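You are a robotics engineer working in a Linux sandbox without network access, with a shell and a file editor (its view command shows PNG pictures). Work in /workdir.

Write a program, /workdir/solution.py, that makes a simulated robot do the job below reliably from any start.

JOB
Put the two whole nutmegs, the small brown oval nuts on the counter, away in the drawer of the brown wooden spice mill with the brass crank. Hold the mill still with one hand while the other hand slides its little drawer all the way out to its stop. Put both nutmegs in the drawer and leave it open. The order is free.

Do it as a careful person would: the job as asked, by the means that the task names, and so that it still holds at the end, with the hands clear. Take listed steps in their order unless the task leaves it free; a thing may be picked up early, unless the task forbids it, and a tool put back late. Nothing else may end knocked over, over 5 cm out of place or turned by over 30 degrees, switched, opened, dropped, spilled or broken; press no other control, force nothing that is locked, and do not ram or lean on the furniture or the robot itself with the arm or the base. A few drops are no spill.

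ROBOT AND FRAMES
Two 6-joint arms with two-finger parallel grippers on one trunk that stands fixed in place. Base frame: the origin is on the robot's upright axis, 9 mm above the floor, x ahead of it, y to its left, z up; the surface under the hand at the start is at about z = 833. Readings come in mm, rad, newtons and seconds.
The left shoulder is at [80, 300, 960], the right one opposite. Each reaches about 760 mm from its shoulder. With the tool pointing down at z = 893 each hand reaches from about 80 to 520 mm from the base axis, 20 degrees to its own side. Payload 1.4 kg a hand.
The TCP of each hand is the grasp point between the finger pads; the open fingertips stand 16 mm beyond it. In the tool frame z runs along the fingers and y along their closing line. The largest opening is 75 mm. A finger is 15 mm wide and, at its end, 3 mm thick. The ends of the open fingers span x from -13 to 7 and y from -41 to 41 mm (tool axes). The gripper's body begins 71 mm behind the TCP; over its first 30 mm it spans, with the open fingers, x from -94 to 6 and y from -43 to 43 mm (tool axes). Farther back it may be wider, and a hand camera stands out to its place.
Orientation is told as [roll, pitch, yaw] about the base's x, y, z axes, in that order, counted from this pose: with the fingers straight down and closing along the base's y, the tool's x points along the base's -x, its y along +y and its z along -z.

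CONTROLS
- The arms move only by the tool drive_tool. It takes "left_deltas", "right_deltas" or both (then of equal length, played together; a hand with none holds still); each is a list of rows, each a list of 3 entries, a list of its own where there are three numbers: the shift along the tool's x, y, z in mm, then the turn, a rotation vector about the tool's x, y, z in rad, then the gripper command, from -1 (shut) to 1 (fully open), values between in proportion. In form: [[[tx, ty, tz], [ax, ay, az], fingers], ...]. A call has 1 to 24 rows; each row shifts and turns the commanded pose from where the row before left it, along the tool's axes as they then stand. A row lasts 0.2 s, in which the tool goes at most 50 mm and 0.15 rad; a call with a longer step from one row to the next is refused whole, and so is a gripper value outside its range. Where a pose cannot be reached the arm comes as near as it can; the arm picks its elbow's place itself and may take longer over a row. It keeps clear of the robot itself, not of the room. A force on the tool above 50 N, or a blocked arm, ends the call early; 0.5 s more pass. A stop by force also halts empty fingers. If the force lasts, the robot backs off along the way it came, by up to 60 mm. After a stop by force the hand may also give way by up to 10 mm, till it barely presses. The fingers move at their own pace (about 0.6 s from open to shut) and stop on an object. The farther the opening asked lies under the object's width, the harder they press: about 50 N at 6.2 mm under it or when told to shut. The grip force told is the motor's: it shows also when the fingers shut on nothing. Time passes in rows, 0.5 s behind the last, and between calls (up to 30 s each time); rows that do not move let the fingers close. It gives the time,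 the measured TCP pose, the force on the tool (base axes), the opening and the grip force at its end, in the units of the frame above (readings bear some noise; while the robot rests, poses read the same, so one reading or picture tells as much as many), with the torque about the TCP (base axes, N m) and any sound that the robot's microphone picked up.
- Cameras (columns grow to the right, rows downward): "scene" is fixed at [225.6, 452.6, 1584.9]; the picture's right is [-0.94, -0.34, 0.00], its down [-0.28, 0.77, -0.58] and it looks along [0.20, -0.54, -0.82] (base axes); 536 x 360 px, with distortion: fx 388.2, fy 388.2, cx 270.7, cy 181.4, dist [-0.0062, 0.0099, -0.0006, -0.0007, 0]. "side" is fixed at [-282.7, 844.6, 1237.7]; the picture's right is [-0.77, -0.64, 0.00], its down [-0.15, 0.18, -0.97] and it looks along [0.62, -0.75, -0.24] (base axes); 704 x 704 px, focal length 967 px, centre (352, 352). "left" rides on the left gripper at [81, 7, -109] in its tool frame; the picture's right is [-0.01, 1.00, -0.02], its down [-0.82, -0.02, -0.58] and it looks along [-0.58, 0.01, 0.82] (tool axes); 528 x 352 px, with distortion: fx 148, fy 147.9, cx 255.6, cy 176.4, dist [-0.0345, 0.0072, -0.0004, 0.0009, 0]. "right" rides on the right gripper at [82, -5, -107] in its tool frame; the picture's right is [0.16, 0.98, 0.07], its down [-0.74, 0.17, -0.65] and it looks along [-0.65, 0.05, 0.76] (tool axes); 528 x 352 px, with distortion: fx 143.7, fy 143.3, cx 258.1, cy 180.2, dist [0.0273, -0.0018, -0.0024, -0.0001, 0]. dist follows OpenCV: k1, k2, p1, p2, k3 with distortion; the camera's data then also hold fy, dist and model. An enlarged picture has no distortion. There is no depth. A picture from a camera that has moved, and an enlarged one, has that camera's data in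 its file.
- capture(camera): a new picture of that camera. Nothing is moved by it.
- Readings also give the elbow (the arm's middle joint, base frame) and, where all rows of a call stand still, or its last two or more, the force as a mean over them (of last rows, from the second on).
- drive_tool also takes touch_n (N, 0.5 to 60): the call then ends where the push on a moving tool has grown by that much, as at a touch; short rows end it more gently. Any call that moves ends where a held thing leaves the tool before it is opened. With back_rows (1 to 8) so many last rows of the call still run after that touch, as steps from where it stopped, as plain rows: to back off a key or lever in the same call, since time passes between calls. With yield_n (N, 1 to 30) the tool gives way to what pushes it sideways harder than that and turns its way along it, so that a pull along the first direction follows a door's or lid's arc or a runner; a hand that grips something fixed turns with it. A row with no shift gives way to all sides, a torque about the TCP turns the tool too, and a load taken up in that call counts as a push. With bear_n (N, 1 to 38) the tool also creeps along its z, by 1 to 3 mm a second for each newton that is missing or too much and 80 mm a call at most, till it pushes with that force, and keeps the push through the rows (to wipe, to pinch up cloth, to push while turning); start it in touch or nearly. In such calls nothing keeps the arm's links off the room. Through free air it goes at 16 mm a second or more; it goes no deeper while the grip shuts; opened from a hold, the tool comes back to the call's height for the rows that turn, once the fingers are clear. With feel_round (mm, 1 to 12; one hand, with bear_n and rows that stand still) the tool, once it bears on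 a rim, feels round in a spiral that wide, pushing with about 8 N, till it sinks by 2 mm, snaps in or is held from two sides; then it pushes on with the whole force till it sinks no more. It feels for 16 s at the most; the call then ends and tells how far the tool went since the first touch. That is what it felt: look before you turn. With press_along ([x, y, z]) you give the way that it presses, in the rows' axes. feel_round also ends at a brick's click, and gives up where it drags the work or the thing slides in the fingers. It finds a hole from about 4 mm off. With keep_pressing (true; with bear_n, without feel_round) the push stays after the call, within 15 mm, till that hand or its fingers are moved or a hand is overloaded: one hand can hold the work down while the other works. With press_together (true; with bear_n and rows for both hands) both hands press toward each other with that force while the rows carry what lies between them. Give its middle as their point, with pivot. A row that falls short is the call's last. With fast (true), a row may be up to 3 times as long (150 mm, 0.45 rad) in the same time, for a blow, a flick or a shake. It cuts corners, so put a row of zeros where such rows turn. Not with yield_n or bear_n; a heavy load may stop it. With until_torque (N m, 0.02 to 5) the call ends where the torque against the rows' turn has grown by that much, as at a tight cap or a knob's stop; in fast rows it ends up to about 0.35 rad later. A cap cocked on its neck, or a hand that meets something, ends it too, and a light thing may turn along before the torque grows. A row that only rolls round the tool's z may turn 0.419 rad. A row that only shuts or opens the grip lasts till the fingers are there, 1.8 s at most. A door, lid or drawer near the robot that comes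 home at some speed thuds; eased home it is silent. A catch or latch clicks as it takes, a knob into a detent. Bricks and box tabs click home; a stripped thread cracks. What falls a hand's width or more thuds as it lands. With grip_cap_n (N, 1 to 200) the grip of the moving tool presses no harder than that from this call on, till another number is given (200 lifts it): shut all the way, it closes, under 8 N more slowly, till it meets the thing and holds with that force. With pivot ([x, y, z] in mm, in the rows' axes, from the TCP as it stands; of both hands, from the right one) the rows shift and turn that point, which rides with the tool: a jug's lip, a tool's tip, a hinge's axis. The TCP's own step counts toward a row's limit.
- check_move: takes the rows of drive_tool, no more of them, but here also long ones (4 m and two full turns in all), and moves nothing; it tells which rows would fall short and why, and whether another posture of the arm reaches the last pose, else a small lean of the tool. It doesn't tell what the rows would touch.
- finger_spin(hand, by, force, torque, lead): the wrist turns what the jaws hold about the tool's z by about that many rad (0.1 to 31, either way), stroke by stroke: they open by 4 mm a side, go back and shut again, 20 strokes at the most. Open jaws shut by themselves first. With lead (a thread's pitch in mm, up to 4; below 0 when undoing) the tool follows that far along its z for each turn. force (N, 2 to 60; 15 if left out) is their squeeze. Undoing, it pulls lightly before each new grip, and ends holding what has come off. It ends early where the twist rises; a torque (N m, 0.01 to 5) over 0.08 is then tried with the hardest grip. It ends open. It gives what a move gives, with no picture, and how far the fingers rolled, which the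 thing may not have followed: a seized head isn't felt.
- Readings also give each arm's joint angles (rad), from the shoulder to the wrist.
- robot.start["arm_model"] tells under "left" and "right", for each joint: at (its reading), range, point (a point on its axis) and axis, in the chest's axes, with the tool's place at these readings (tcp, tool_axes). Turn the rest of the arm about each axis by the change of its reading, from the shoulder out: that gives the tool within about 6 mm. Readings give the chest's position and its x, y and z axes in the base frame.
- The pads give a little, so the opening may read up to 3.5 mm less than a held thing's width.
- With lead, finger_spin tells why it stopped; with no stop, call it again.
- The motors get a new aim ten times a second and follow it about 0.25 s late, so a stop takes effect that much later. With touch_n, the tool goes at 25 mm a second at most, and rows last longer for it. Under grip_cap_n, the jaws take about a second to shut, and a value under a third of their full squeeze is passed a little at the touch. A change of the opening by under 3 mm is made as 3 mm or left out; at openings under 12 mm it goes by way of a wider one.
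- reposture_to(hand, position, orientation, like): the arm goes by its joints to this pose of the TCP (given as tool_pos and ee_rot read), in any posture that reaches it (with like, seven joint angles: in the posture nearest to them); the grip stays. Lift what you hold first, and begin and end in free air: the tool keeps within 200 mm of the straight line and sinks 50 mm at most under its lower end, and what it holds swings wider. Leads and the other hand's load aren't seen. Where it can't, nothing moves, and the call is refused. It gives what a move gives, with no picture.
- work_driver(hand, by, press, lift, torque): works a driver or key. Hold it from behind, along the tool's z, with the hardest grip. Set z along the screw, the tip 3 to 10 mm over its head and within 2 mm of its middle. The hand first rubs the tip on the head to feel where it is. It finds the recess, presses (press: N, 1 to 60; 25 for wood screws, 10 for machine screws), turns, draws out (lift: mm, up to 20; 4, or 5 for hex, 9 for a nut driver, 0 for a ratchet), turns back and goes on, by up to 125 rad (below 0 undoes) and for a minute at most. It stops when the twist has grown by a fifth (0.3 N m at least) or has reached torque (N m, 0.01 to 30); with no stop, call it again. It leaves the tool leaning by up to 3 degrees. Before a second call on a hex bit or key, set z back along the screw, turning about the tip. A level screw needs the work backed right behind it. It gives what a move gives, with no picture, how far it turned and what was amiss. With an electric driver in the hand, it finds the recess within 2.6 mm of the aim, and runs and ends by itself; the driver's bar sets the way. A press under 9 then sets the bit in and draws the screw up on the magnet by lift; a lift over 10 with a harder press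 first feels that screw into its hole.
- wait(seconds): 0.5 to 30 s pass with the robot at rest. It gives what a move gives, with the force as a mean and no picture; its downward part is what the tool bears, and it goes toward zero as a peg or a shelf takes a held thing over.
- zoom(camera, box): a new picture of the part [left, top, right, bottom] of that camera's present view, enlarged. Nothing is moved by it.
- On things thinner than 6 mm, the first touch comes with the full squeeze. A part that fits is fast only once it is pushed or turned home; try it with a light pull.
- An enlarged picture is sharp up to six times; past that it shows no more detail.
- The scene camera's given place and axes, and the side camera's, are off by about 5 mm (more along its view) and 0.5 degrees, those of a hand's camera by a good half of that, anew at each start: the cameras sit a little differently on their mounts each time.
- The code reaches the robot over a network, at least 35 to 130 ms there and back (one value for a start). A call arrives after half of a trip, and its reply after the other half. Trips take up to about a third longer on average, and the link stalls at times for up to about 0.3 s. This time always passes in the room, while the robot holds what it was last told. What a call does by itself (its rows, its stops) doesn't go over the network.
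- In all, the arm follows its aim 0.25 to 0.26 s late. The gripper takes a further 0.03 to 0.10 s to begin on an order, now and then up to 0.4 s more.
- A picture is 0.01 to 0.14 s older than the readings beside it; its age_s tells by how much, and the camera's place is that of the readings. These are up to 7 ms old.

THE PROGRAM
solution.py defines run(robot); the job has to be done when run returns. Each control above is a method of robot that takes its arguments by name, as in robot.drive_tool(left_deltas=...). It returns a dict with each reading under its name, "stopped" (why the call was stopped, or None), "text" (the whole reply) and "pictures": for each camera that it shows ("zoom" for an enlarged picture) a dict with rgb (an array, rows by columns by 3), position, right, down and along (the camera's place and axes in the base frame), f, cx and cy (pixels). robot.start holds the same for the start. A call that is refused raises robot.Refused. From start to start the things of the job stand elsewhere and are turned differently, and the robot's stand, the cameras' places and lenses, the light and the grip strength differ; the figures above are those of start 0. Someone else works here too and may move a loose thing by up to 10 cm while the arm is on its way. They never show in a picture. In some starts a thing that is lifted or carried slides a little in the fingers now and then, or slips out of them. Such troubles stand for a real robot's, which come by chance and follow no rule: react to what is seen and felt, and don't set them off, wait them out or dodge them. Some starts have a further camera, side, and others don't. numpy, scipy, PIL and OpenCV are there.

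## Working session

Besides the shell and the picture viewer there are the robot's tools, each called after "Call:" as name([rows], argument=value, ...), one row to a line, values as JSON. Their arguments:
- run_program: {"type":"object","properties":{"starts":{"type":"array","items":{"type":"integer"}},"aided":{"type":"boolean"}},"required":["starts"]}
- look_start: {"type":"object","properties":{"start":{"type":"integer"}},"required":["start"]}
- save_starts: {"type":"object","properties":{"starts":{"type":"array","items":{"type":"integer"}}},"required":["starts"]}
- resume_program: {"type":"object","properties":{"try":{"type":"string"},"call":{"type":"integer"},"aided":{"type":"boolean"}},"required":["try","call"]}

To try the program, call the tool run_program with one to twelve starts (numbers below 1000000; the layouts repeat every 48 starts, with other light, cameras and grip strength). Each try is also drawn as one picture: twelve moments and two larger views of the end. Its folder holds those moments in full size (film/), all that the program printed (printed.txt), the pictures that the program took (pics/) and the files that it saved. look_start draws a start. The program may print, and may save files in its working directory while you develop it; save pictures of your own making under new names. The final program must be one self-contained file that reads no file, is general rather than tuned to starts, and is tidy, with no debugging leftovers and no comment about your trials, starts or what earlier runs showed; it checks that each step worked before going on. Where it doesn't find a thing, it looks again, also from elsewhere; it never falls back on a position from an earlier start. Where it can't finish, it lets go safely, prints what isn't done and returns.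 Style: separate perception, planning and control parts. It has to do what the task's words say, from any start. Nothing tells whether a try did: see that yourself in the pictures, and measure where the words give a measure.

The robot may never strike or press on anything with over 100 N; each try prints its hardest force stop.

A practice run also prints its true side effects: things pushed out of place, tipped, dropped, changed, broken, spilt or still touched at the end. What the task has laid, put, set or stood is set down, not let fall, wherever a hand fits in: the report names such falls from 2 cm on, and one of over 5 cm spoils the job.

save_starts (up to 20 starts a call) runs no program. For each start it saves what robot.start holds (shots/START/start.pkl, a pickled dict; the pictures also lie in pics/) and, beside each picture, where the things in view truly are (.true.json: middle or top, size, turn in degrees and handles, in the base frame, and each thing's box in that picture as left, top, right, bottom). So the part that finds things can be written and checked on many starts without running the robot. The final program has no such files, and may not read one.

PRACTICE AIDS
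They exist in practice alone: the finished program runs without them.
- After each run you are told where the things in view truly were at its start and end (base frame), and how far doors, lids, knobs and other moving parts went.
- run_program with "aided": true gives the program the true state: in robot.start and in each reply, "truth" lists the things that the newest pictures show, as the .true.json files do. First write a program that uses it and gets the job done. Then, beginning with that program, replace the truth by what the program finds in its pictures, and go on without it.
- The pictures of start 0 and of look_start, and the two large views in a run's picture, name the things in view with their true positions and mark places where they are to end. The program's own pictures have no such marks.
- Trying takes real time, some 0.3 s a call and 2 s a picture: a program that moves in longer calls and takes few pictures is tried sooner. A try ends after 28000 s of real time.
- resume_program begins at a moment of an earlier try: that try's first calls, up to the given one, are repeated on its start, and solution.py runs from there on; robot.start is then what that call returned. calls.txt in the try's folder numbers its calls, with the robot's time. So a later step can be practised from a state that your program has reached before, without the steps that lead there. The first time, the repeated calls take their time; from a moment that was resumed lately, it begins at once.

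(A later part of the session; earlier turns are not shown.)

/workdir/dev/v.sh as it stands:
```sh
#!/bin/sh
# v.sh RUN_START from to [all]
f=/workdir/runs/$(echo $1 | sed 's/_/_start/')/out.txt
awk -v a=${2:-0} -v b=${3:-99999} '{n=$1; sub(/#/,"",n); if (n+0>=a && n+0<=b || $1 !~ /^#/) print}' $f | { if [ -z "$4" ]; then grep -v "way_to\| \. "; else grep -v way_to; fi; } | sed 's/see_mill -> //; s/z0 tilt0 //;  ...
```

```bash
cd /workdir && dev/v.sh 024_352 231 280 all | cut -c1-190 | grep -v "scene \|side \|left [0-9N]\|right [0-9N]" | head -60
```

```text
 #231  l n24 t290 [235.4 334.8 1032.9] F [2.2 1.7 3.6] w 0.0 38 
 #232  l n1 t291 [229.2 335.1 1027.4] F [1.5 1.9 2.7] w 0.0 38 
#232 errand -> (array([693.7, 142.5, 964.3]), 'left', None) 
#232 pick_nutmeg ['left']
 #233 nutmeg -> True [-2.5 7.6 2.3] 
 #233 approach left merit -4.1 z[0.8 0.3 -0.5] y[0 0.9 0.5]
 #234  l n23 t297 [661.6 119.9 1044] F [4.1 -2.5 2.6] w 44.4 0 
 #235 nutmeg -> True [-3.5 8.3 2] 
 #236  l n2 t298 [663.7 122.5 1034.1] F [1.7 -2.5 2.1] w 44.4 0 
 #236 2.8 mm 0.1 
 #237 nutmeg -> True [-3.6 8.5 2] 
 #238  l n6 t300 [672.2 127.5 1006.2] F [-1.1 0.4 0.9] w 44.4 0 
 #239  l n1 t301 [672.2 127.6 1007.8] F [-8.3 4.1 -2.5] w 44.4 0 
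 #239 1.2 mm 0.2 
 #240 nutmeg -> True [-3.6 8.8 2.1] 
 #241  l n9 t304 [681.3 128.2 987.1] F [-2.2 0.4 2.5] w 44.3 0 
 #242  l n4 t305 [685.1 126.8 986.7] F [1.1 -2.1 5.1] w 44.2 0 
 #243  l n6 t307 [685.9 125.9 987.8] F [5.9 -4 4.1] w 44.3 0 
 #243 feel_counter believed 2.4 over
 #244 nutmeg -> True [-4.7 9.1 2.8] 
 #245  l n5 t309 [685.7 125.6 988.6] F [0.7 -0.5 0.9] w 44.4 0 
 #246  l n2 t310 [680.3 129.6 989.2] F [9.9 -6.6 2] w 44.4 0 
 #247  l n1 t311 [679.9 130.5 990.2] F [12.4 -6.5 1.8] w 44.4 0 
 #248  l n1 t312 [679.9 132.1 992.4] F [-8.2 3.4 -3.3] w 44.4 0 
 #248 1.3 mm 0.4 
 #249  l n1 t312 [680.7 130.8 989] F [9 -4.6 2.4] w 44.3 0 
 #250  l n1 t313 [680.8 131.8 988.1] F [3.4 -1.7 0.6] w 44.4 0 
 #250 2.0 mm 0.4 
 #251  l n5 t315 [681.6 130.5 988.3] F [6.2 -4.2 4.8] w 44.4 0 
 #252  l n3 t317 [681.1 130.3 987.8] F [-2.8 -0.1 1.9] w 18.1 16 
 #253  l n10 t320 [663.1 125.8 1033.7] F [-8.1 4.5 -3.4] w 18.1 17 
 #253 5.1 mm 0.5 
#253 pick_nutmeg -> w 18.1 
#253 bring_nutmeg 
 #253 approach left merit -1.8 z[0.5 -0.7 -0.5] y[0.8 0.5 -0]
 #254 ! l n14 t323 [624.4 11.1 1036.2] F [-2.2 1.6 -1.8] w 0.0 15 stopped in row 8 (left hand): the held thing left the tool; the commanded pose is now the measured one
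#254 PRINT Setback: stopped in row 8 (left hand): the held thing left the tool; the commanded pose is now the measured one.
#254 recover 
 #262  l n19 t332 [229.8 336.2 1028.2] F [1 1.2 0.7] w 0.0 15 
 #266 see_drawer -> 64.3 
 #266 survey (1,)
 #274 chart -> [[1.0, 5.0, 3.0]] 
 #275  l n17 t342 [246.9 167 1287.6] F [0.1 -1.6 -3] w 0.0 15 
 #277 chart -> [[1.0, 5.0, 3.0]] 
 #278  l n17 t347 [229 335.2 1028.4] F [-0.4 -2.4 0.5] w 0.0 15 
#278 errand -> (array([586 , 67.7, 964.9]), 'left', None) 
#278 pick_nutmeg ['left']
 #279 nutmeg -> True [0.8 5.1 2.9] 
 #279 approach left merit -0.4 z[0.7 -0.3 -0.7] y[0.3 0.9 0]
 #280  l n16 t352 [564.7 70.3 1037.2] F [-9.4 4.8 -4.5] w 44.5 0 
```

Call:
run_program(starts=[358,359,360,361,362,363,364,366,367,368,370,371], aided=true)

```text
start 358: the program ran to its end; ended at 249 s after 209 calls; force stops 0; side effects: none; picture: runs/025_start358/film.png
truly, at the start (base frame, mm): spice mill middle [559.0, -53.0, 925.0], turned -171.0 degrees; spice mill drawer middle [556.0, -34.0, 879.0], slid to 0.0 (shut 0.0, open 65.0); nutmeg middle [523.0, 97.0, 863.0], turned -138.0 degrees; spice mill drawer top [558.0, -48.0, 870.0], turned -171.0 degrees; nutmeg middle [510.0, 128.0, 863.0], turned -166.0 degrees; wide drawer cabinet top drawer middle [597.0, 326.0, 707.0], slid to 0.0 (shut 0.0, open 485.0); bag of nuts middle [526.0, 540.0, 948.0], turned -39.0 degrees; strawberry middle [630.0, -480.0, 871.0], turned -157.0 degrees; open-bay cabinet drawer middle [632.0, -276.0, 707.0], slid to 0.0 (shut 0.0, open 485.0); spice mill crank middle [513.0, -60.0, 1019.0], turned to 0.0 degrees (shut 0.0, open 360.0); strawberry middle [618.0, -525.0, 871.0], turned 73.0 degrees; berry dish middle [662.0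, -502.0, 865.0], turned 3.0 degrees; strawberry middle [679.0, -478.0, 872.0], turned -21.0 degrees; strawberry middle [660.0, -527.0, 872.0], turned 121.0 degrees; strawberry middle [703.0, -519.0, 869.0], turned 86.0 degrees; salt bottle middle [336.0, 718.0, 947.0], turned -107.0 degrees
truly, at the end (base frame, mm): spice mill middle [559.0, -52.0, 925.0], turned -171.0 degrees; spice mill drawer middle [546.0, 31.0, 879.0], slid to 65.2 (shut 0.0, open 65.0); nutmeg middle [557.0, 29.0, 880.0], turned 101.0 degrees; spice mill drawer top [548.0, 17.0, 870.0], turned -171.0 degrees; nutmeg middle [548.0, 11.0, 880.0], turned 99.0 degrees; olive oil bottle middle [201.0, 689.0, 979.0], turned -87.0 degrees; bag of nuts middle [526.0, 540.0, 948.0], turned -39.0 degrees; spice mill crank middle [513.0, -60.0, 1019.0], turned to -0.0 degrees (shut 0.0, open 360.0); salt bottle middle [336.0, 718.0, 947.0], turned -107.0 degrees
truly, parts that move: spice mill drawer slides from 0 (shut) to 65 (open) mm: 0 at the start, 0 to 65.2 on the way, 65.2 at the end; wide drawer cabinet top drawer slides from 0 (shut) to 485 (open) mm: 0 at the start, 0 to 0 on the way, 0 at the end; open-bay cabinet drawer slides from 0 (shut) to 485 (open) mm: 0 at the start, 0 to 0 on the way, 0 at the end; spice mill crank turns from 0 (shut) to 360 (open) degrees: 0 at the start, 0 to 0 on the way, -0 at the end; blender speed dial turns from 0 (shut) to 120 (open) degrees: 0 at the start, 0 to 0 on the way, 0 at the end; rice cooker cook button slides from 0 (shut) to 1 (open) mm: -0 at the start, -0 to -0 on the way, -0 at the end; wide drawer cabinet middle drawer slides from 0 (shut) to 485 (open) mm: 0 at the start, 0 to 0 on the way, 0 at the end

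start 359: the program ran to its end; ended at 202 s after 171 calls; force stops 0; side effects: none; picture: runs/025_start359/film.png
truly, at the start (base frame, mm): spice mill middle [434.0, -83.0, 1017.0], turned 124.0 degrees; spice mill drawer middle [452.0, -71.0, 966.0], slid to 0.0 (shut 0.0, open 72.0); nutmeg middle [586.0, 153.0, 948.0], turned 117.0 degrees; spice mill drawer top [439.0, -79.0, 956.0], turned 124.0 degrees; nutmeg middle [590.0, 69.0, 948.0], turned -60.0 degrees; strawberry middle [534.0, -537.0, 957.0], turned 66.0 degrees; strawberry middle [554.0, -488.0, 957.0], turned -164.0 degrees; strawberry middle [580.0, -544.0, 958.0], turned 114.0 degrees; spice mill crank middle [405.0, -40.0, 1121.0], turned to 0.0 degrees (shut 0.0, open 360.0); berry dish middle [586.0, -518.0, 951.0], turned -4.0 degrees; slice of bread middle [411.0, -785.0, 961.0]; strawberry middle [607.0, -494.0, 958.0], turned -28.0 degrees; strawberry middle [628.0, -543.0, 955.0], turned 78.0 degrees; wide drawer cabinet top drawer middle [636.0, 401.0, 775.0], slid to 0.0 (shut 0.0, open 537.0); bag of nuts middle [589.0, 646.0, 1042.0], turned -46.0 degrees
truly, at the end (base frame, mm): spice mill middle [434.0, -83.0, 1017.0], turned 123.0 degrees; spice mill drawer middle [512.0, -32.0, 966.0], slid to 72.3 (shut 0.0, open 72.0); nutmeg middle [512.0, -47.0, 967.0], turned 52.0 degrees; spice mill drawer top [499.0, -40.0, 956.0], turned 123.0 degrees; nutmeg middle [498.0, -32.0, 967.0], turned -116.0 degrees; spice mill crank middle [406.0, -40.0, 1121.0], turned to 0.0 degrees (shut 0.0, open 360.0); strawberry middle [554.0, -488.0, 957.0], turned -164.0 degrees; strawberry middle [534.0, -537.0, 957.0], turned 66.0 degrees; berry dish middle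 [586.0, -518.0, 951.0], turned -4.0 degrees; strawberry middle [580.0, -544.0, 958.0], turned 114.0 degrees; strawberry middle [607.0, -494.0, 958.0], turned -28.0 degrees; open-bay cabinet drawer middle [586.0, -265.0, 775.0], slid to 0.0 (shut 0.0, open 537.0)
truly, parts that move: spice mill drawer slides from 0 (shut) to 72 (open) mm: 0 at the start, 0 to 72.3 on the way, 72.3 at the end; spice mill crank turns from 0 (shut) to 360 (open) degrees: 0 at the start, 0 to 0 on the way, 0 at the end; wide drawer cabinet top drawer slides from 0 (shut) to 537 (open) mm: 0 at the start, 0 to 0 on the way, 0 at the end; open-bay cabinet drawer slides from 0 (shut) to 537 (open) mm: 0 at the start, 0 to 0 on the way, 0 at the end; blender speed dial turns from 0 (shut) to 120 (open) degrees: 0 at the start, 0 to 0 on the way, 0 at the end; rice cooker cook button slides from 0 (shut) to 2 (open) mm: -0 at the start, -0 to -0 on the way, -0 at the end

start 360: the program ran to its end; ended at 314 s after 222 calls; force stops 0; side effects: none; picture: runs/025_start360/film.png
truly, at the start (base frame, mm): spice mill middle [630.0, -275.0, 1037.0], turned -90.0 degrees; spice mill drawer middle [609.0, -275.0, 985.0], slid to 0.0 (shut 0.0, open 74.0); nutmeg middle [655.0, 264.0, 967.0], turned -31.0 degrees; nutmeg middle [503.0, -16.0, 967.0], turned 168.0 degrees; spice mill crank middle [630.0, -328.0, 1143.0], turned to 0.0 degrees (shut 0.0, open 360.0); wide drawer cabinet top drawer middle [738.0, 355.0, 791.0], slid to 0.0 (shut 0.0, open 546.0)
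truly, at the end (base frame, mm): spice mill middle [630.0, -278.0, 1037.0], turned -93.0 degrees; spice mill drawer middle [534.0, -273.0, 985.0], slid to 73.6 (shut 0.0, open 74.0); nutmeg middle [530.0, -256.0, 985.0], turned -85.0 degrees; spice mill drawer top [550.0, -274.0, 975.0], turned -93.0 degrees; nutmeg middle [572.0, -264.0, 985.0], turned 60.0 degrees; spice mill crank middle [627.0, -331.0, 1143.0], turned to 0.1 degrees (shut 0.0, open 360.0)
truly, parts that move: spice mill drawer slides from 0 (shut) to 74 (open) mm: 0 at the start, 0 to 73.6 on the way, 73.6 at the end; spice mill crank turns from 0 (shut) to 360 (open) degrees: 0 at the start, -0.2 to 0.1 on the way, 0.1 at the end; wide drawer cabinet top drawer slides from 0 (shut) to 546 (open) mm: 0 at the start, 0 to 0 on the way, 0 at the end; open-bay cabinet drawer slides from 0 (shut) to 546 (open) mm: 0 at the start, 0 to 0 on the way, 0 at the end; blender speed dial turns from 0 (shut) to 120 (open) degrees: 0 at the start, 0 to 0 on the way, 0 at the end; rice cooker cook button slides from 0 (shut) to 2 (open) mm: -0 at the start, -0 to -0 on the way, -0 at the end; wide drawer cabinet middle drawer slides from 0 (shut) to 546 (open) mm: 0 at the start, 0 to 0 on the way, 0 at the end

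start 361: the program ran to its end; ended at 283 s after 204 calls; force stops 0; side effects: none; picture: runs/025_start361/film.png
truly, at the start (base frame, mm): spice mill middle [509.0, -106.0, 933.0], turned -2.0 degrees; spice mill drawer middle [508.0, -126.0, 887.0], slid to 0.0 (shut 0.0, open 66.0); nutmeg middle [615.0, 175.0, 870.0], turned 144.0 degrees; spice mill drawer top [509.0, -112.0, 877.0], turned -2.0 degrees; nutmeg middle [535.0, 65.0, 870.0], turned -138.0 degrees; spice mill crank middle [556.0, -108.0, 1028.0], turned to 0.0 degrees (shut 0.0, open 360.0); wide drawer cabinet top drawer middle [639.0, 365.0, 712.0], slid to 0.0 (shut 0.0, open 490.0); strawberry middle [672.0, -450.0, 878.0], turned -157.0 degrees; bag of nuts middle [567.0, 581.0, 956.0], turned -39.0 degrees; strawberry middle [660.0, -496.0, 878.0], turned 73.0 degrees; open-bay cabinet drawer middle [674.0, -244.0, 712.0], slid to 0.0 (shut 0.0, open 490.0); berry dish middle [705.0, -473.0, 872.0], turned 3.0 degrees; strawberry middle [721.0, -449.0, 879.0], turned -21.0 degrees; strawberry middle [702.0, -498.0, 879.0], turned 121.0 degrees; strawberry middle [746.0, -490.0, 876.0], turned 86.0 degrees
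truly, at the end (base frame, mm): spice mill middle [513.0, -110.0, 933.0], turned -9.0 degrees; spice mill drawer middle [499.0, -194.0, 887.0], slid to 66.0 (shut 0.0, open 66.0); nutmeg middle [517.0, -204.0, 887.0], turned -110.0 degrees; spice mill drawer top [501.0, -181.0, 877.0], turned -9.0 degrees; nutmeg middle [497.0, -192.0, 887.0], turned -99.0 degrees; spice mill crank middle [559.0, -118.0, 1028.0], turned to -0.2 degrees (shut 0.0, open 360.0); olive oil bottle middle [238.0, 732.0, 988.0], turned -87.0 degrees; bag of nuts middle [567.0, 581.0, 956.0], turned -39.0 degrees
truly, parts that move: spice mill drawer slides from 0 (shut) to 66 (open) mm: 0 at the start, 0 to 66 on the way, 66 at the end; spice mill crank turns from 0 (shut) to 360 (open) degrees: 0 at the start, -0.2 to 0 on the way, -0.2 at the end; wide drawer cabinet top drawer slides from 0 (shut) to 490 (open) mm: 0 at the start, 0 to 0 on the way, 0 at the end; open-bay cabinet drawer slides from 0 (shut) to 490 (open) mm: 0 at the start, 0 to 0 on the way, 0 at the end; rice cooker cook button slides from 0 (shut) to 1 (open) mm: -0 at the start, -0 to -0 on the way, -0 at the end; blender speed dial turns from 0 (shut) to 120 (open) degrees: 0 at the start, 0 to 0 on the way, 0 at the end; blender jug beater turns from 0 (shut) to 360 (open) degrees: 0 at the start, 0 to 0 on the way, 0 at the end

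start 362: the program ran to its end; ended at 226 s after 181 calls; force stops 0; side effects: none; picture: runs/025_start362/film.png
truly, at the start (base frame, mm): spice mill middle [477.0, -184.0, 949.0], turned 120.0 degrees; spice mill drawer middle [494.0, -174.0, 902.0], slid to 0.0 (shut 0.0, open 67.0); nutmeg middle [599.0, 66.0, 885.0], turned -1.0 degrees; spice mill drawer top [482.0, -181.0, 893.0], turned 120.0 degrees; nutmeg middle [437.0, 65.0, 885.0], turned -171.0 degrees; can of almonds middle [487.0, -404.0, 923.0], turned -151.0 degrees; spice mill crank middle [454.0, -143.0, 1045.0], turned to 0.0 degrees (shut 0.0, open 360.0); bag of nuts middle [540.0, 531.0, 972.0], turned -40.0 degrees; wide drawer cabinet top drawer middle [609.0, 311.0, 725.0], slid to 0.0 (shut 0.0, open 496.0); open-bay cabinet drawer middle [632.0, -306.0, 725.0], slid to 0.0 (shut 0.0, open 496.0); strawberry middle [625.0, -514.0, 893.0], turned -158.0 degrees; strawberry middle [612.0, -561.0, 893.0], turned 72.0 degrees; box of cake mix middle [699.0, -382.0, 968.0], turned -91.0 degrees; olive oil bottle middle [211.0, 691.0, 1004.0], turned -88.0 degrees; berry dish middle [658.0, -538.0, 887.0], turned 2.0 degrees; salt bottle middle [349.0, 718.0, 971.0], turned -108.0 degrees
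truly, at the end (base frame, mm): spice mill middle [478.0, -184.0, 949.0], turned 120.0 degrees; spice mill drawer middle [552.0, -141.0, 902.0], slid to 66.8 (shut 0.0, open 67.0); nutmeg middle [540.0, -119.0, 904.0], turned -171.0 degrees; spice mill drawer top [540.0, -148.0, 893.0], turned 120.0 degrees; nutmeg middle [543.0, -154.0, 902.0], turned 67.0 degrees; can of almonds middle [487.0, -404.0, 923.0], turned -151.0 degrees; spice mill crank middle [454.0, -143.0, 1045.0], turned to -0.0 degrees (shut 0.0, open 360.0); olive oil bottle middle [211.0, 691.0, 1004.0], turned -88.0 degrees; bag of nuts middle [540.0, 531.0, 972.0], turned -40.0 degrees; salt bottle middle [349.0, 718.0, 971.0], turned -108.0 degrees
truly, parts that move: spice mill drawer slides from 0 (shut) to 67 (open) mm: 0 at the start, 0 to 66.8 on the way, 66.8 at the end; spice mill crank turns from 0 (shut) to 360 (open) degrees: 0 at the start, 0 to 0 on the way, -0 at the end; wide drawer cabinet top drawer slides from 0 (shut) to 496 (open) mm: 0 at the start, 0 to 0 on the way, 0 at the end; open-bay cabinet drawer slides from 0 (shut) to 496 (open) mm: 0 at the start, 0 to 0 on the way, 0 at the end; blender speed dial turns from 0 (shut) to 120 (open) degrees: 0 at the start, 0 to 0 on the way, 0 at the end; rice cooker cook button slides from 0 (shut) to 1 (open) mm: -0 at the start, -0 to -0 on the way, -0 at the end

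start 363: the program ran to its end; ended at 209 s after 167 calls; force stops 0; side effects: none; picture: runs/025_start363/film.png
truly, at the start (base frame, mm): spice mill middle [540.0, 330.0, 1039.0], turned -59.0 degrees; spice mill drawer middle [522.0, 319.0, 987.0], slid to 0.0 (shut 0.0, open 73.0); nutmeg middle [368.0, 567.0, 969.0], turned 27.0 degrees; nutmeg middle [439.0, 592.0, 969.0], turned -170.0 degrees; can of fruit middle [376.0, 771.0, 1018.0], turned 110.0 degrees; wide drawer cabinet top drawer middle [259.0, 763.0, 794.0], slid to 0.0 (shut 0.0, open 544.0); spice mill crank middle [567.0, 285.0, 1144.0], turned to 0.0 degrees (shut 0.0, open 360.0)
truly, at the end (base frame, mm): spice mill middle [540.0, 330.0, 1039.0], turned -59.0 degrees; spice mill drawer middle [459.0, 281.0, 987.0], slid to 73.2 (shut 0.0, open 73.0); nutmeg middle [470.0, 289.0, 988.0], turned 48.0 degrees; spice mill drawer top [472.0, 289.0, 977.0], turned -59.0 degrees; nutmeg middle [456.0, 257.0, 987.0], turned 160.0 degrees; spice mill crank middle [567.0, 285.0, 1144.0], turned to 0.0 degrees (shut 0.0, open 360.0); can of fruit middle [376.0, 771.0, 1018.0], turned 110.0 degrees; wide drawer cabinet top drawer middle [259.0, 763.0, 794.0], slid to 0.0 (shut 0.0, open 544.0)
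truly, parts that move: spice mill drawer slides from 0 (shut) to 73 (open) mm: 0 at the start, 0 to 73.2 on the way, 73.2 at the end; wide drawer cabinet top drawer slides from 0 (shut) to 544 (open) mm: 0 at the start, 0 to 0 on the way, 0 at the end; spice mill crank turns from 0 (shut) to 360 (open) degrees: 0 at the start, 0 to 0 on the way, 0 at the end; rice cooker cook button slides from 0 (shut) to 2 (open) mm: -0 at the start, -0 to -0 on the way, -0 at the end; open-bay cabinet drawer slides from 0 (shut) to 544 (open) mm: 0 at the start, 0 to 0 on the way, 0 at the end

start 364: the program ran to its end; ended at 459 s after 356 calls; force stops 0; side effects: none; picture: runs/025_start364/film.png
truly, at the start (base frame, mm): spice mill middle [458.0, 493.0, 1055.0], turned 101.0 degrees; spice mill drawer middle [480.0, 497.0, 1002.0], slid to 0.0 (shut 0.0, open 75.0); nutmeg middle [412.0, 704.0, 983.0], turned 37.0 degrees; nutmeg middle [263.0, 781.0, 983.0], turned -74.0 degrees; spice mill crank middle [448.0, 545.0, 1163.0], turned to 0.0 degrees (shut 0.0, open 360.0); jar of turmeric middle [702.0, 464.0, 1026.0], turned 34.0 degrees; can of sweet corn middle [210.0, 651.0, 1031.0], turned 123.0 degrees
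truly, at the end (base frame, mm): spice mill middle [461.0, 519.0, 1055.0], turned 91.0 degrees; spice mill drawer middle [557.0, 522.0, 1002.0], slid to 74.6 (shut 0.0, open 75.0); nutmeg middle [548.0, 516.0, 1003.0], turned 169.0 degrees; spice mill drawer top [542.0, 521.0, 992.0], turned 91.0 degrees; nutmeg middle [566.0, 538.0, 1003.0], turned 0.0 degrees; can of sweet corn middle [210.0, 651.0, 1031.0], turned 123.0 degrees; spice mill crank middle [460.0, 573.0, 1163.0], turned to -0.1 degrees (shut 0.0, open 360.0)
truly, parts that move: spice mill drawer slides from 0 (shut) to 75 (open) mm: 0 at the start, 0 to 74.8 on the way, 74.6 at the end; spice mill crank turns from 0 (shut) to 360 (open) degrees: 0 at the start, -0.2 to 0 on the way, -0.1 at the end; open-bay cabinet drawer slides from 0 (shut) to 556 (open) mm: 0 at the start, 0 to 0 on the way, 0 at the end; rice cooker cook button slides from 0 (shut) to 2 (open) mm: -0 at the start, -0 to -0 on the way, -0 at the end; blender speed dial turns from 0 (shut) to 120 (open) degrees: 0 at the start, 0 to 0 on the way, 0 at the end; wide drawer cabinet top drawer slides from 0 (shut) to 556 (open) mm: 0 at the start, 0 to 0 on the way, 0 at the end

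start 366: the program ran to its end; ended at 326 s after 266 calls; force stops 0; side effects: none; picture: runs/025_start366/film.png
truly, at the start (base frame, mm): spice mill middle [444.0, -155.0, 923.0], turned 87.0 degrees; spice mill drawer middle [463.0, -156.0, 878.0], slid to 0.0 (shut 0.0, open 65.0); nutmeg middle [506.0, 219.0, 861.0], turned -103.0 degrees; nutmeg middle [534.0, 1.0, 861.0], turned -130.0 degrees; spice mill crank middle [446.0, -109.0, 1017.0], turned to 0.0 degrees (shut 0.0, open 360.0); wide drawer cabinet top drawer middle [572.0, 349.0, 706.0], slid to 0.0 (shut 0.0, open 483.0); strawberry middle [620.0, -453.0, 869.0], turned -156.0 degrees; bag of nuts middle [497.0, 560.0, 946.0], turned -38.0 degrees; strawberry middle [609.0, -499.0, 869.0], turned 74.0 degrees; open-bay cabinet drawer middle [619.0, -251.0, 706.0], slid to 0.0 (shut 0.0, open 483.0); berry dish middle [653.0, -475.0, 863.0], turned 4.0 degrees; strawberry middle [669.0, -451.0, 870.0], turned -20.0 degrees; strawberry middle [651.0, -499.0, 870.0], turned 122.0 degrees; strawberry middle [694.0, -491.0, 867.0], turned 87.0 degrees; blender speed dial middle [797.0, -324.0, 930.0], turned to 0.0 degrees (shut 0.0, open 120.0); wide drawer cabinet middle drawer middle [566.0, 348.0, 491.0], slid to 0.0 (shut 0.0, open 483.0)
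truly, at the end (base frame, mm): spice mill middle [447.0, -158.0, 923.0], turned 87.0 degrees; spice mill drawer middle [531.0, -162.0, 878.0], slid to 65.0 (shut 0.0, open 65.0); nutmeg middle [518.0, -185.0, 878.0], turned -50.0 degrees; spice mill drawer top [517.0, -161.0, 869.0], turned 87.0 degrees; nutmeg middle [520.0, -152.0, 878.0], turned 161.0 degrees; spice mill crank middle [449.0, -112.0, 1017.0], turned to -0.0 degrees (shut 0.0, open 360.0); bag of nuts middle [497.0, 560.0, 946.0], turned -38.0 degrees; olive oil bottle middle [171.0, 703.0, 977.0], turned -86.0 degrees; salt bottle middle [305.0, 734.0, 945.0], turned -106.0 degrees; strawberry middle [620.0, -453.0, 869.0], turned -156.0 degrees; strawberry middle [609.0, -499.0, 869.0], turned 74.0 degrees
truly, parts that move: spice mill drawer slides from 0 (shut) to 65 (open) mm: 0 at the start, 0 to 65 on the way, 65 at the end; spice mill crank turns from 0 (shut) to 360 (open) degrees: 0 at the start, 0 to 0 on the way, -0 at the end; wide drawer cabinet top drawer slides from 0 (shut) to 483 (open) mm: 0 at the start, 0 to 0 on the way, 0 at the end; open-bay cabinet drawer slides from 0 (shut) to 483 (open) mm: 0 at the start, 0 to 0 on the way, 0 at the end; blender speed dial turns from 0 (shut) to 120 (open) degrees: 0 at the start, 0 to 0 on the way, 0 at the end; wide drawer cabinet middle drawer slides from 0 (shut) to 483 (open) mm: 0 at the start, 0 to 0 on the way, 0 at the end; rice cooker cook button slides from 0 (shut) to 1 (open) mm: -0 at the start, -0 to -0 on the way, -0 at the end

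start 367: the program ran to its end; ended at 346 s after 262 calls; force stops 0; side effects: none; picture: runs/025_start367/film.png
truly, at the start (base frame, mm): spice mill middle [609.0, -76.0, 949.0], turned 35.0 degrees; spice mill drawer middle [620.0, -93.0, 902.0], slid to 0.0 (shut 0.0, open 67.0); nutmeg middle [673.0, 117.0, 885.0], turned 109.0 degrees; spice mill drawer top [612.0, -81.0, 892.0], turned 35.0 degrees; nutmeg middle [605.0, 109.0, 885.0], turned 139.0 degrees; strawberry middle [511.0, -553.0, 893.0], turned 64.0 degrees; strawberry middle [531.0, -508.0, 893.0], turned -166.0 degrees; strawberry middle [553.0, -561.0, 894.0], turned 112.0 degrees; berry dish middle [560.0, -536.0, 887.0], turned -6.0 degrees; strawberry middle [580.0, -514.0, 894.0], turned -30.0 degrees; slice of bread middle [391.0, -781.0, 897.0]; bag of nuts middle [590.0, 546.0, 972.0], turned -48.0 degrees; strawberry middle [598.0, -560.0, 891.0], turned 77.0 degrees; sugar tin lid middle [732.0, 272.0, 1017.0], turned to -0.0 degrees (shut 0.0, open 100.0); sugar tin middle [731.0, 274.0, 944.0], turned 17.0 degrees; wide drawer cabinet top drawer middle [628.0, 317.0, 724.0], slid to 0.0 (shut 0.0, open 499.0)
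truly, at the end (base frame, mm): spice mill middle [612.0, -76.0, 949.0], turned 32.0 degrees; spice mill drawer middle [659.0, -150.0, 902.0], slid to 67.2 (shut 0.0, open 67.0); nutmeg middle [672.0, -158.0, 901.0], turned -129.0 degrees; spice mill drawer top [651.0, -138.0, 892.0], turned 32.0 degrees; nutmeg middle [672.0, -133.0, 901.0], turned -45.0 degrees; strawberry middle [531.0, -508.0, 893.0], turned -166.0 degrees; strawberry middle [511.0, -553.0, 893.0], turned 64.0 degrees; strawberry middle [553.0, -561.0, 894.0], turned 112.0 degrees; berry dish middle [560.0, -536.0, 887.0], turned -6.0 degrees; strawberry middle [580.0, -514.0, 894.0], turned -30.0 degrees; olive oil bottle middle [284.0, 751.0, 1004.0], turned -96.0 degrees; bag of nuts middle [590.0, 546.0, 972.0], turned -48.0 degrees; strawberry middle [598.0, -560.0, 891.0], turned 77.0 degrees
truly, parts that move: spice mill drawer slides from 0 (shut) to 67 (open) mm: 0 at the start, 0 to 67.2 on the way, 67.2 at the end; sugar tin lid turns from 0 (shut) to 100 (open) degrees: -0 at the start, -0 to -0 on the way, -0 at the end; wide drawer cabinet top drawer slides from 0 (shut) to 499 (open) mm: 0 at the start, 0 to 0 on the way, 0 at the end; spice mill crank turns from 0 (shut) to 360 (open) degrees: 0 at the start, -0.3 to 0 on the way, -0.3 at the end; blender speed dial turns from 0 (shut) to 120 (open) degrees: 0 at the start, 0 to 0 on the way, 0 at the end; rice cooker cook button slides from 0 (shut) to 1 (open) mm: -0 at the start, -0 to -0 on the way, -0 at the end; open-bay cabinet drawer slides from 0 (shut) to 499 (open) mm: 0 at the start, 0 to 0 on the way, 0 at the end; blender jug beater turns from 0 (shut) to 360 (open) degrees: 0 at the start, 0 to 0 on the way, 0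 at the end

start 368: the program ran to its end; ended at 295 s after 222 calls; force stops 0; side effects: none; picture: runs/025_start368/film.png
truly, at the start (base frame, mm): spice mill middle [451.0, -199.0, 949.0], turned 144.0 degrees; spice mill drawer middle [462.0, -183.0, 902.0], slid to 0.0 (shut 0.0, open 67.0); nutmeg middle [470.0, -44.0, 885.0], turned 134.0 degrees; nutmeg middle [529.0, 3.0, 885.0], turned 124.0 degrees; jar of lentils middle [407.0, -441.0, 928.0], turned 156.0 degrees; lid middle [407.0, -441.0, 976.0], turned 156.0 degrees; spice mill crank middle [413.0, -171.0, 1044.0], turned to 0.0 degrees (shut 0.0, open 360.0); bag of nuts middle [543.0, 509.0, 971.0], turned -42.0 degrees; open-bay cabinet drawer middle [601.0, -328.0, 726.0], slid to 0.0 (shut 0.0, open 494.0); wide drawer cabinet top drawer middle [602.0, 287.0, 726.0], slid to 0.0 (shut 0.0, open 494.0); strawberry middle [586.0, -535.0, 893.0], turned -160.0 degrees; strawberry middle [571.0, -581.0, 893.0], turned 70.0 degrees; olive oil bottle middle [221.0, 681.0, 1004.0], turned -90.0 degrees; berry dish middle [617.0, -560.0, 887.0], turned 0.0 degrees; strawberry middle [636.0, -536.0, 894.0], turned -24.0 degrees; salt bottle middle [360.0, 702.0, 970.0], turned -110.0 degrees
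truly, at the end (base frame, mm): spice mill middle [450.0, -197.0, 949.0], turned 144.0 degrees; spice mill drawer middle [501.0, -127.0, 902.0], slid to 66.5 (shut 0.0, open 67.0); nutmeg middle [505.0, -139.0, 901.0], turned -155.0 degrees; spice mill drawer top [493.0, -139.0, 893.0], turned 144.0 degrees; nutmeg middle [473.0, -131.0, 902.0], turned 86.0 degrees; lid middle [407.0, -441.0, 976.0], turned 156.0 degrees; jar of lentils middle [407.0, -441.0, 928.0], turned 156.0 degrees; spice mill crank middle [412.0, -169.0, 1044.0], turned to 0.0 degrees (shut 0.0, open 360.0); olive oil bottle middle [221.0, 681.0, 1004.0], turned -90.0 degrees; bag of nuts middle [543.0, 509.0, 971.0], turned -42.0 degrees; salt bottle middle [360.0, 702.0, 970.0], turned -110.0 degrees; strawberry middle [586.0, -535.0, 893.0], turned -160.0 degrees
truly, parts that move: spice mill drawer slides from 0 (shut) to 67 (open) mm: 0 at the start, 0 to 66.5 on the way, 66.5 at the end; spice mill crank turns from 0 (shut) to 360 (open) degrees: 0 at the start, 0 to 0 on the way, 0 at the end; open-bay cabinet drawer slides from 0 (shut) to 494 (open) mm: 0 at the start, 0 to 0 on the way, 0 at the end; wide drawer cabinet top drawer slides from 0 (shut) to 494 (open) mm: 0 at the start, 0 to 0 on the way, 0 at the end; rice cooker cook button slides from 0 (shut) to 1 (open) mm: -0 at the start, -0 to -0 on the way, -0 at the end; blender speed dial turns from 0 (shut) to 120 (open) degrees: 0 at the start, 0 to 0 on the way, 0 at the end

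start 370: the program ran to its end; ended at 395 s after 352 calls; force stops 0; side effects: none; picture: runs/025_start370/film.png
truly, at the start (base frame, mm): spice mill middle [585.0, -80.0, 924.0], turned 107.0 degrees; spice mill drawer middle [603.0, -75.0, 878.0], slid to 0.0 (shut 0.0, open 65.0); nutmeg middle [477.0, 91.0, 861.0], turned -47.0 degrees; spice mill drawer top [590.0, -79.0, 869.0], turned 107.0 degrees; nutmeg middle [398.0, -27.0, 861.0], turned -89.0 degrees; bag of nuts middle [572.0, 474.0, 946.0], turned -45.0 degrees; open-bay cabinet drawer middle [593.0, -350.0, 705.0], slid to 0.0 (shut 0.0, open 486.0); wide drawer cabinet top drawer middle [621.0, 254.0, 705.0], slid to 0.0 (shut 0.0, open 486.0); strawberry middle [570.0, -553.0, 869.0], turned -163.0 degrees; strawberry middle [553.0, -597.0, 869.0], turned 67.0 degrees; strawberry middle [618.0, -556.0, 870.0], turned -27.0 degrees; berry dish middle [599.0, -579.0, 863.0], turned -3.0 degrees; spice mill crank middle [571.0, -36.0, 1018.0], turned to 0.0 degrees (shut 0.0, open 360.0); strawberry middle [595.0, -603.0, 870.0], turned 115.0 degrees; salt bottle middle [402.0, 671.0, 945.0], turned -113.0 degrees; strawberry middle [638.0, -600.0, 867.0], turned 80.0 degrees
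truly, at the end (base frame, mm): spice mill middle [585.0, -79.0, 924.0], turned 107.0 degrees; spice mill drawer middle [666.0, -54.0, 878.0], slid to 65.4 (shut 0.0, open 65.0); nutmeg middle [685.0, -74.0, 877.0], turned 9.0 degrees; spice mill drawer top [653.0, -58.0, 869.0], turned 107.0 degrees; nutmeg middle [656.0, -75.0, 877.0], turned 126.0 degrees; olive oil bottle middle [265.0, 657.0, 978.0], turned -93.0 degrees; salt bottle middle [402.0, 671.0, 945.0], turned -113.0 degrees; bag of nuts middle [572.0, 474.0, 946.0], turned -45.0 degrees; cooking spoon middle [360.0, 749.0, 1010.0], turned -158.0 degrees; strawberry middle [570.0, -553.0, 869.0], turned -163.0 degrees
truly, parts that move: spice mill drawer slides from 0 (shut) to 65 (open) mm: 0 at the start, 0 to 65.4 on the way, 65.4 at the end; open-bay cabinet drawer slides from 0 (shut) to 486 (open) mm: 0 at the start, 0 to 0 on the way, 0 at the end; wide drawer cabinet top drawer slides from 0 (shut) to 486 (open) mm: 0 at the start, 0 to 0 on the way, 0 at the end; spice mill crank turns from 0 (shut) to 360 (open) degrees: 0 at the start, 0 to 1.5 on the way, -0 at the end; rice cooker cook button slides from 0 (shut) to 1 (open) mm: -0 at the start, -0 to -0 on the way, -0 at the end; blender speed dial turns from 0 (shut) to 120 (open) degrees: 0 at the start, 0 to 0 on the way, 0 at the end; blender jug beater turns from 0 (shut) to 360 (open) degrees: 0 at the start, 0 to 0 on the way, 0 at the end; wide drawer cabinet middle drawer slides from 0 (shut) to 486 (open) mm: 0 at the start, 0 to 0 on the way, 0 at the end
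Setback: stopped in row 5 (right hand): the held thing left the tool; the commanded pose is now the measured one.
Setback: stopped in row 8 (right hand): the held thing left the tool; the commanded pose is now the measured one.

start 371: the program ran to its end; ended at 244 s after 175 calls; force stops 0; side effects: none; picture: runs/025_start371/film.png
truly, at the start (base frame, mm): spice mill middle [453.0, -233.0, 919.0], turned -84.0 degrees; spice mill drawer middle [434.0, -234.0, 874.0], slid to 0.0 (shut 0.0, open 65.0); nutmeg middle [511.0, 165.0, 857.0], turned -16.0 degrees; nutmeg middle [448.0, 34.0, 857.0], turned 61.0 degrees; spice mill crank middle [457.0, -278.0, 1012.0], turned to 0.0 degrees (shut 0.0, open 360.0); strawberry middle [574.0, -514.0, 865.0], turned -160.0 degrees; bag of nuts middle [523.0, 499.0, 941.0], turned -42.0 degrees; strawberry middle [560.0, -558.0, 865.0], turned 70.0 degrees; wide drawer cabinet top drawer middle [582.0, 285.0, 703.0], slid to 0.0 (shut 0.0, open 480.0); berry dish middle [605.0, -537.0, 860.0], turned 0.0 degrees; strawberry middle [601.0, -561.0, 867.0], turned 118.0 degrees; strawberry middle [622.0, -514.0, 867.0], turned -24.0 degrees; open-bay cabinet drawer middle [587.0, -312.0, 703.0], slid to 0.0 (shut 0.0, open 480.0); strawberry middle [644.0, -556.0, 864.0], turned 83.0 degrees; can of green beans middle [588.0, -96.0, 899.0], turned 100.0 degrees; blender speed dial middle [758.0, -398.0, 926.0], turned to 0.0 degrees (shut 0.0, open 120.0)
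truly, at the end (base frame, mm): spice mill middle [453.0, -232.0, 919.0], turned -86.0 degrees; spice mill drawer middle [370.0, -238.0, 874.0], slid to 64.6 (shut 0.0, open 65.0); nutmeg middle [360.0, -227.0, 874.0], turned -44.0 degrees; spice mill drawer top [384.0, -237.0, 865.0], turned -86.0 degrees; nutmeg middle [382.0, -239.0, 874.0], turned 23.0 degrees; spice mill crank middle [457.0, -277.0, 1012.0], turned to -0.0 degrees (shut 0.0, open 360.0); olive oil bottle middle [209.0, 664.0, 973.0], turned -90.0 degrees; bag of nuts middle [523.0, 499.0, 941.0], turned -42.0 degrees; salt bottle middle [344.0, 685.0, 940.0], turned -110.0 degrees; cooking spoon middle [299.0, 759.0, 1005.0], turned -155.0 degrees; strawberry middle [574.0, -514.0, 865.0], turned -160.0 degrees; strawberry middle [560.0, -558.0, 865.0], turned 70.0 degrees; slotted spoon middle [249.0, 777.0, 999.0], turned 115.0 degrees
truly, parts that move: spice mill drawer slides from 0 (shut) to 65 (open) mm: 0 at the start, 0 to 64.6 on the way, 64.6 at the end; spice mill crank turns from 0 (shut) to 360 (open) degrees: 0 at the start, 0 to 0 on the way, -0 at the end; wide drawer cabinet top drawer slides from 0 (shut) to 480 (open) mm: 0 at the start, 0 to 0 on the way, 0 at the end; open-bay cabinet drawer slides from 0 (shut) to 480 (open) mm: 0 at the start, 0 to 0 on the way, 0 at the end; blender speed dial turns from 0 (shut) to 120 (open) degrees: 0 at the start, 0 to 0 on the way, 0 at the end; rice cooker cook button slides from 0 (shut) to 1 (open) mm: -0 at the start, -0 to -0 on the way, -0 at the end; blender jug beater turns from 0 (shut) to 360 (open) degrees: 0 at the start, 0 to 0 on the way, 0 at the end; wide drawer cabinet middle drawer slides from 0 (shut) to 480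 (open) mm: 0 at the start, 0 to 0 on the way, 0 at the end
```

```bash
cd /workdir && python dev/ev.py 025 | cut -c1-460; dev/v.sh 025_370 30 130 all | cut -c1-150 | grep "approach\|PRINT\| ! \|lift_mill" 
```

```text
025_358 L22: survey11 pick37 set52(fall 1) take63 pull76(drawer 65) rel129 pick134 set151(fall 13) pick168 set182(fall 16) | #209 END t 243.4 cpu 40
025_359 L23: survey11 take37 pull46(drawer 72) rel90 pick95 set109(fall 15) pick125 set141(fall 34) | #171 END t 196.8 cpu 43
025_360 L24: survey11 take42(mill@51 3mm -3°) pull53(drawer 73) rel113 pick118 set132(fall 14) pick148 set168 pick179 set194(fall 13) | #222 END t 308.2 cpu 45
025_361 L25: survey11 take37(mill@46 4mm -6°) pull48(drawer 66) rel96 pick101 set116(fall 12) pick132 set151(fall 1) pick161 set177(fall 17) | #204 END t 276.9 cpu 53
025_362 L26: survey11 take41 pull51(drawer 66) rel99 pick104 set122(fall 27) pick138 set154(fall 25) | #181 END t 220.7 cpu 43
025_363 L27: survey11 take37 pull47(drawer 73) rel95 pick100 set113(fall 11) pick128 set141(fall 15) | #167 END t 203.0 cpu 38
025_364 L28: survey11 take41 LIFT50 down72 rel82 take87 LIFT98 pull117(mill@117 5mm +1°, drawer 74) LIFT165 down184 rel195 pick200 set214(fall 13) pick230 set244(fall 15) take259 LIFT269 down289 rel297 take302(mill@311 2mm +2°) LIFT313 down331 rel343 | #356 END t 456.6 cpu 65
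025_366 L30: survey11 take41 LIFT52 down70 pull78(drawer 65) LIFT123 down141 rel149 pick154 set168(fall 19) pick184 set198(fall 16) take213 LIFT223 down241 rel250 | #266 END t 321.9 cpu 54
025_367 L31: survey11 take37(mill@44 3mm -2°) pull46(drawer 67) rel109 pick116 set130(fall 5) pick140 set163(fall 17) pick179 set203(fall 2) pick214 set234(fall 29) | #262 END t 341.4 cpu 53
025_368 L32: survey11 pick37 set54 take67 pull78(drawer 66, mill@95 2mm +0°) rel144 pick149 set165(fall 12) pick181 set195(fall 15) | #222 END t 288.7 cpu 49
025_370 L34: survey11 take37 LIFT48 down68 pull79(drawer 65) LIFT141 BACK157 rel164 survey173 pick185 set201(fall 27) pick216 set230(fall 29) take248 LIFT259 BACK272 rel279 survey288 take296 LIFT305 down328 rel336 | #156 Setback: stopped in row 5 (right hand): the held thing left the tool; the commanded pose is now the measured one. #271 Setback: stopped in row 8 (right hand): the held thing left the tool; the commanded pose is now the measured one. #352 E
025_371 L35: survey11 take37(mill@46 2mm -2°) pull48(drawer 64) rel99 pick104 set118(fall 10) pick133 set149(fall 16) | #175 END t 238.1 cpu 49
 #36 approach right merit -0.3 z[0.7 0.3 -0.7] y[0.1 0.9 0.5]
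 #47 lift_mill 
 #79 approach left merit -0.5 z[0.5 -0.5 -0.7] y[-0.5 0.5 -0.7]
```

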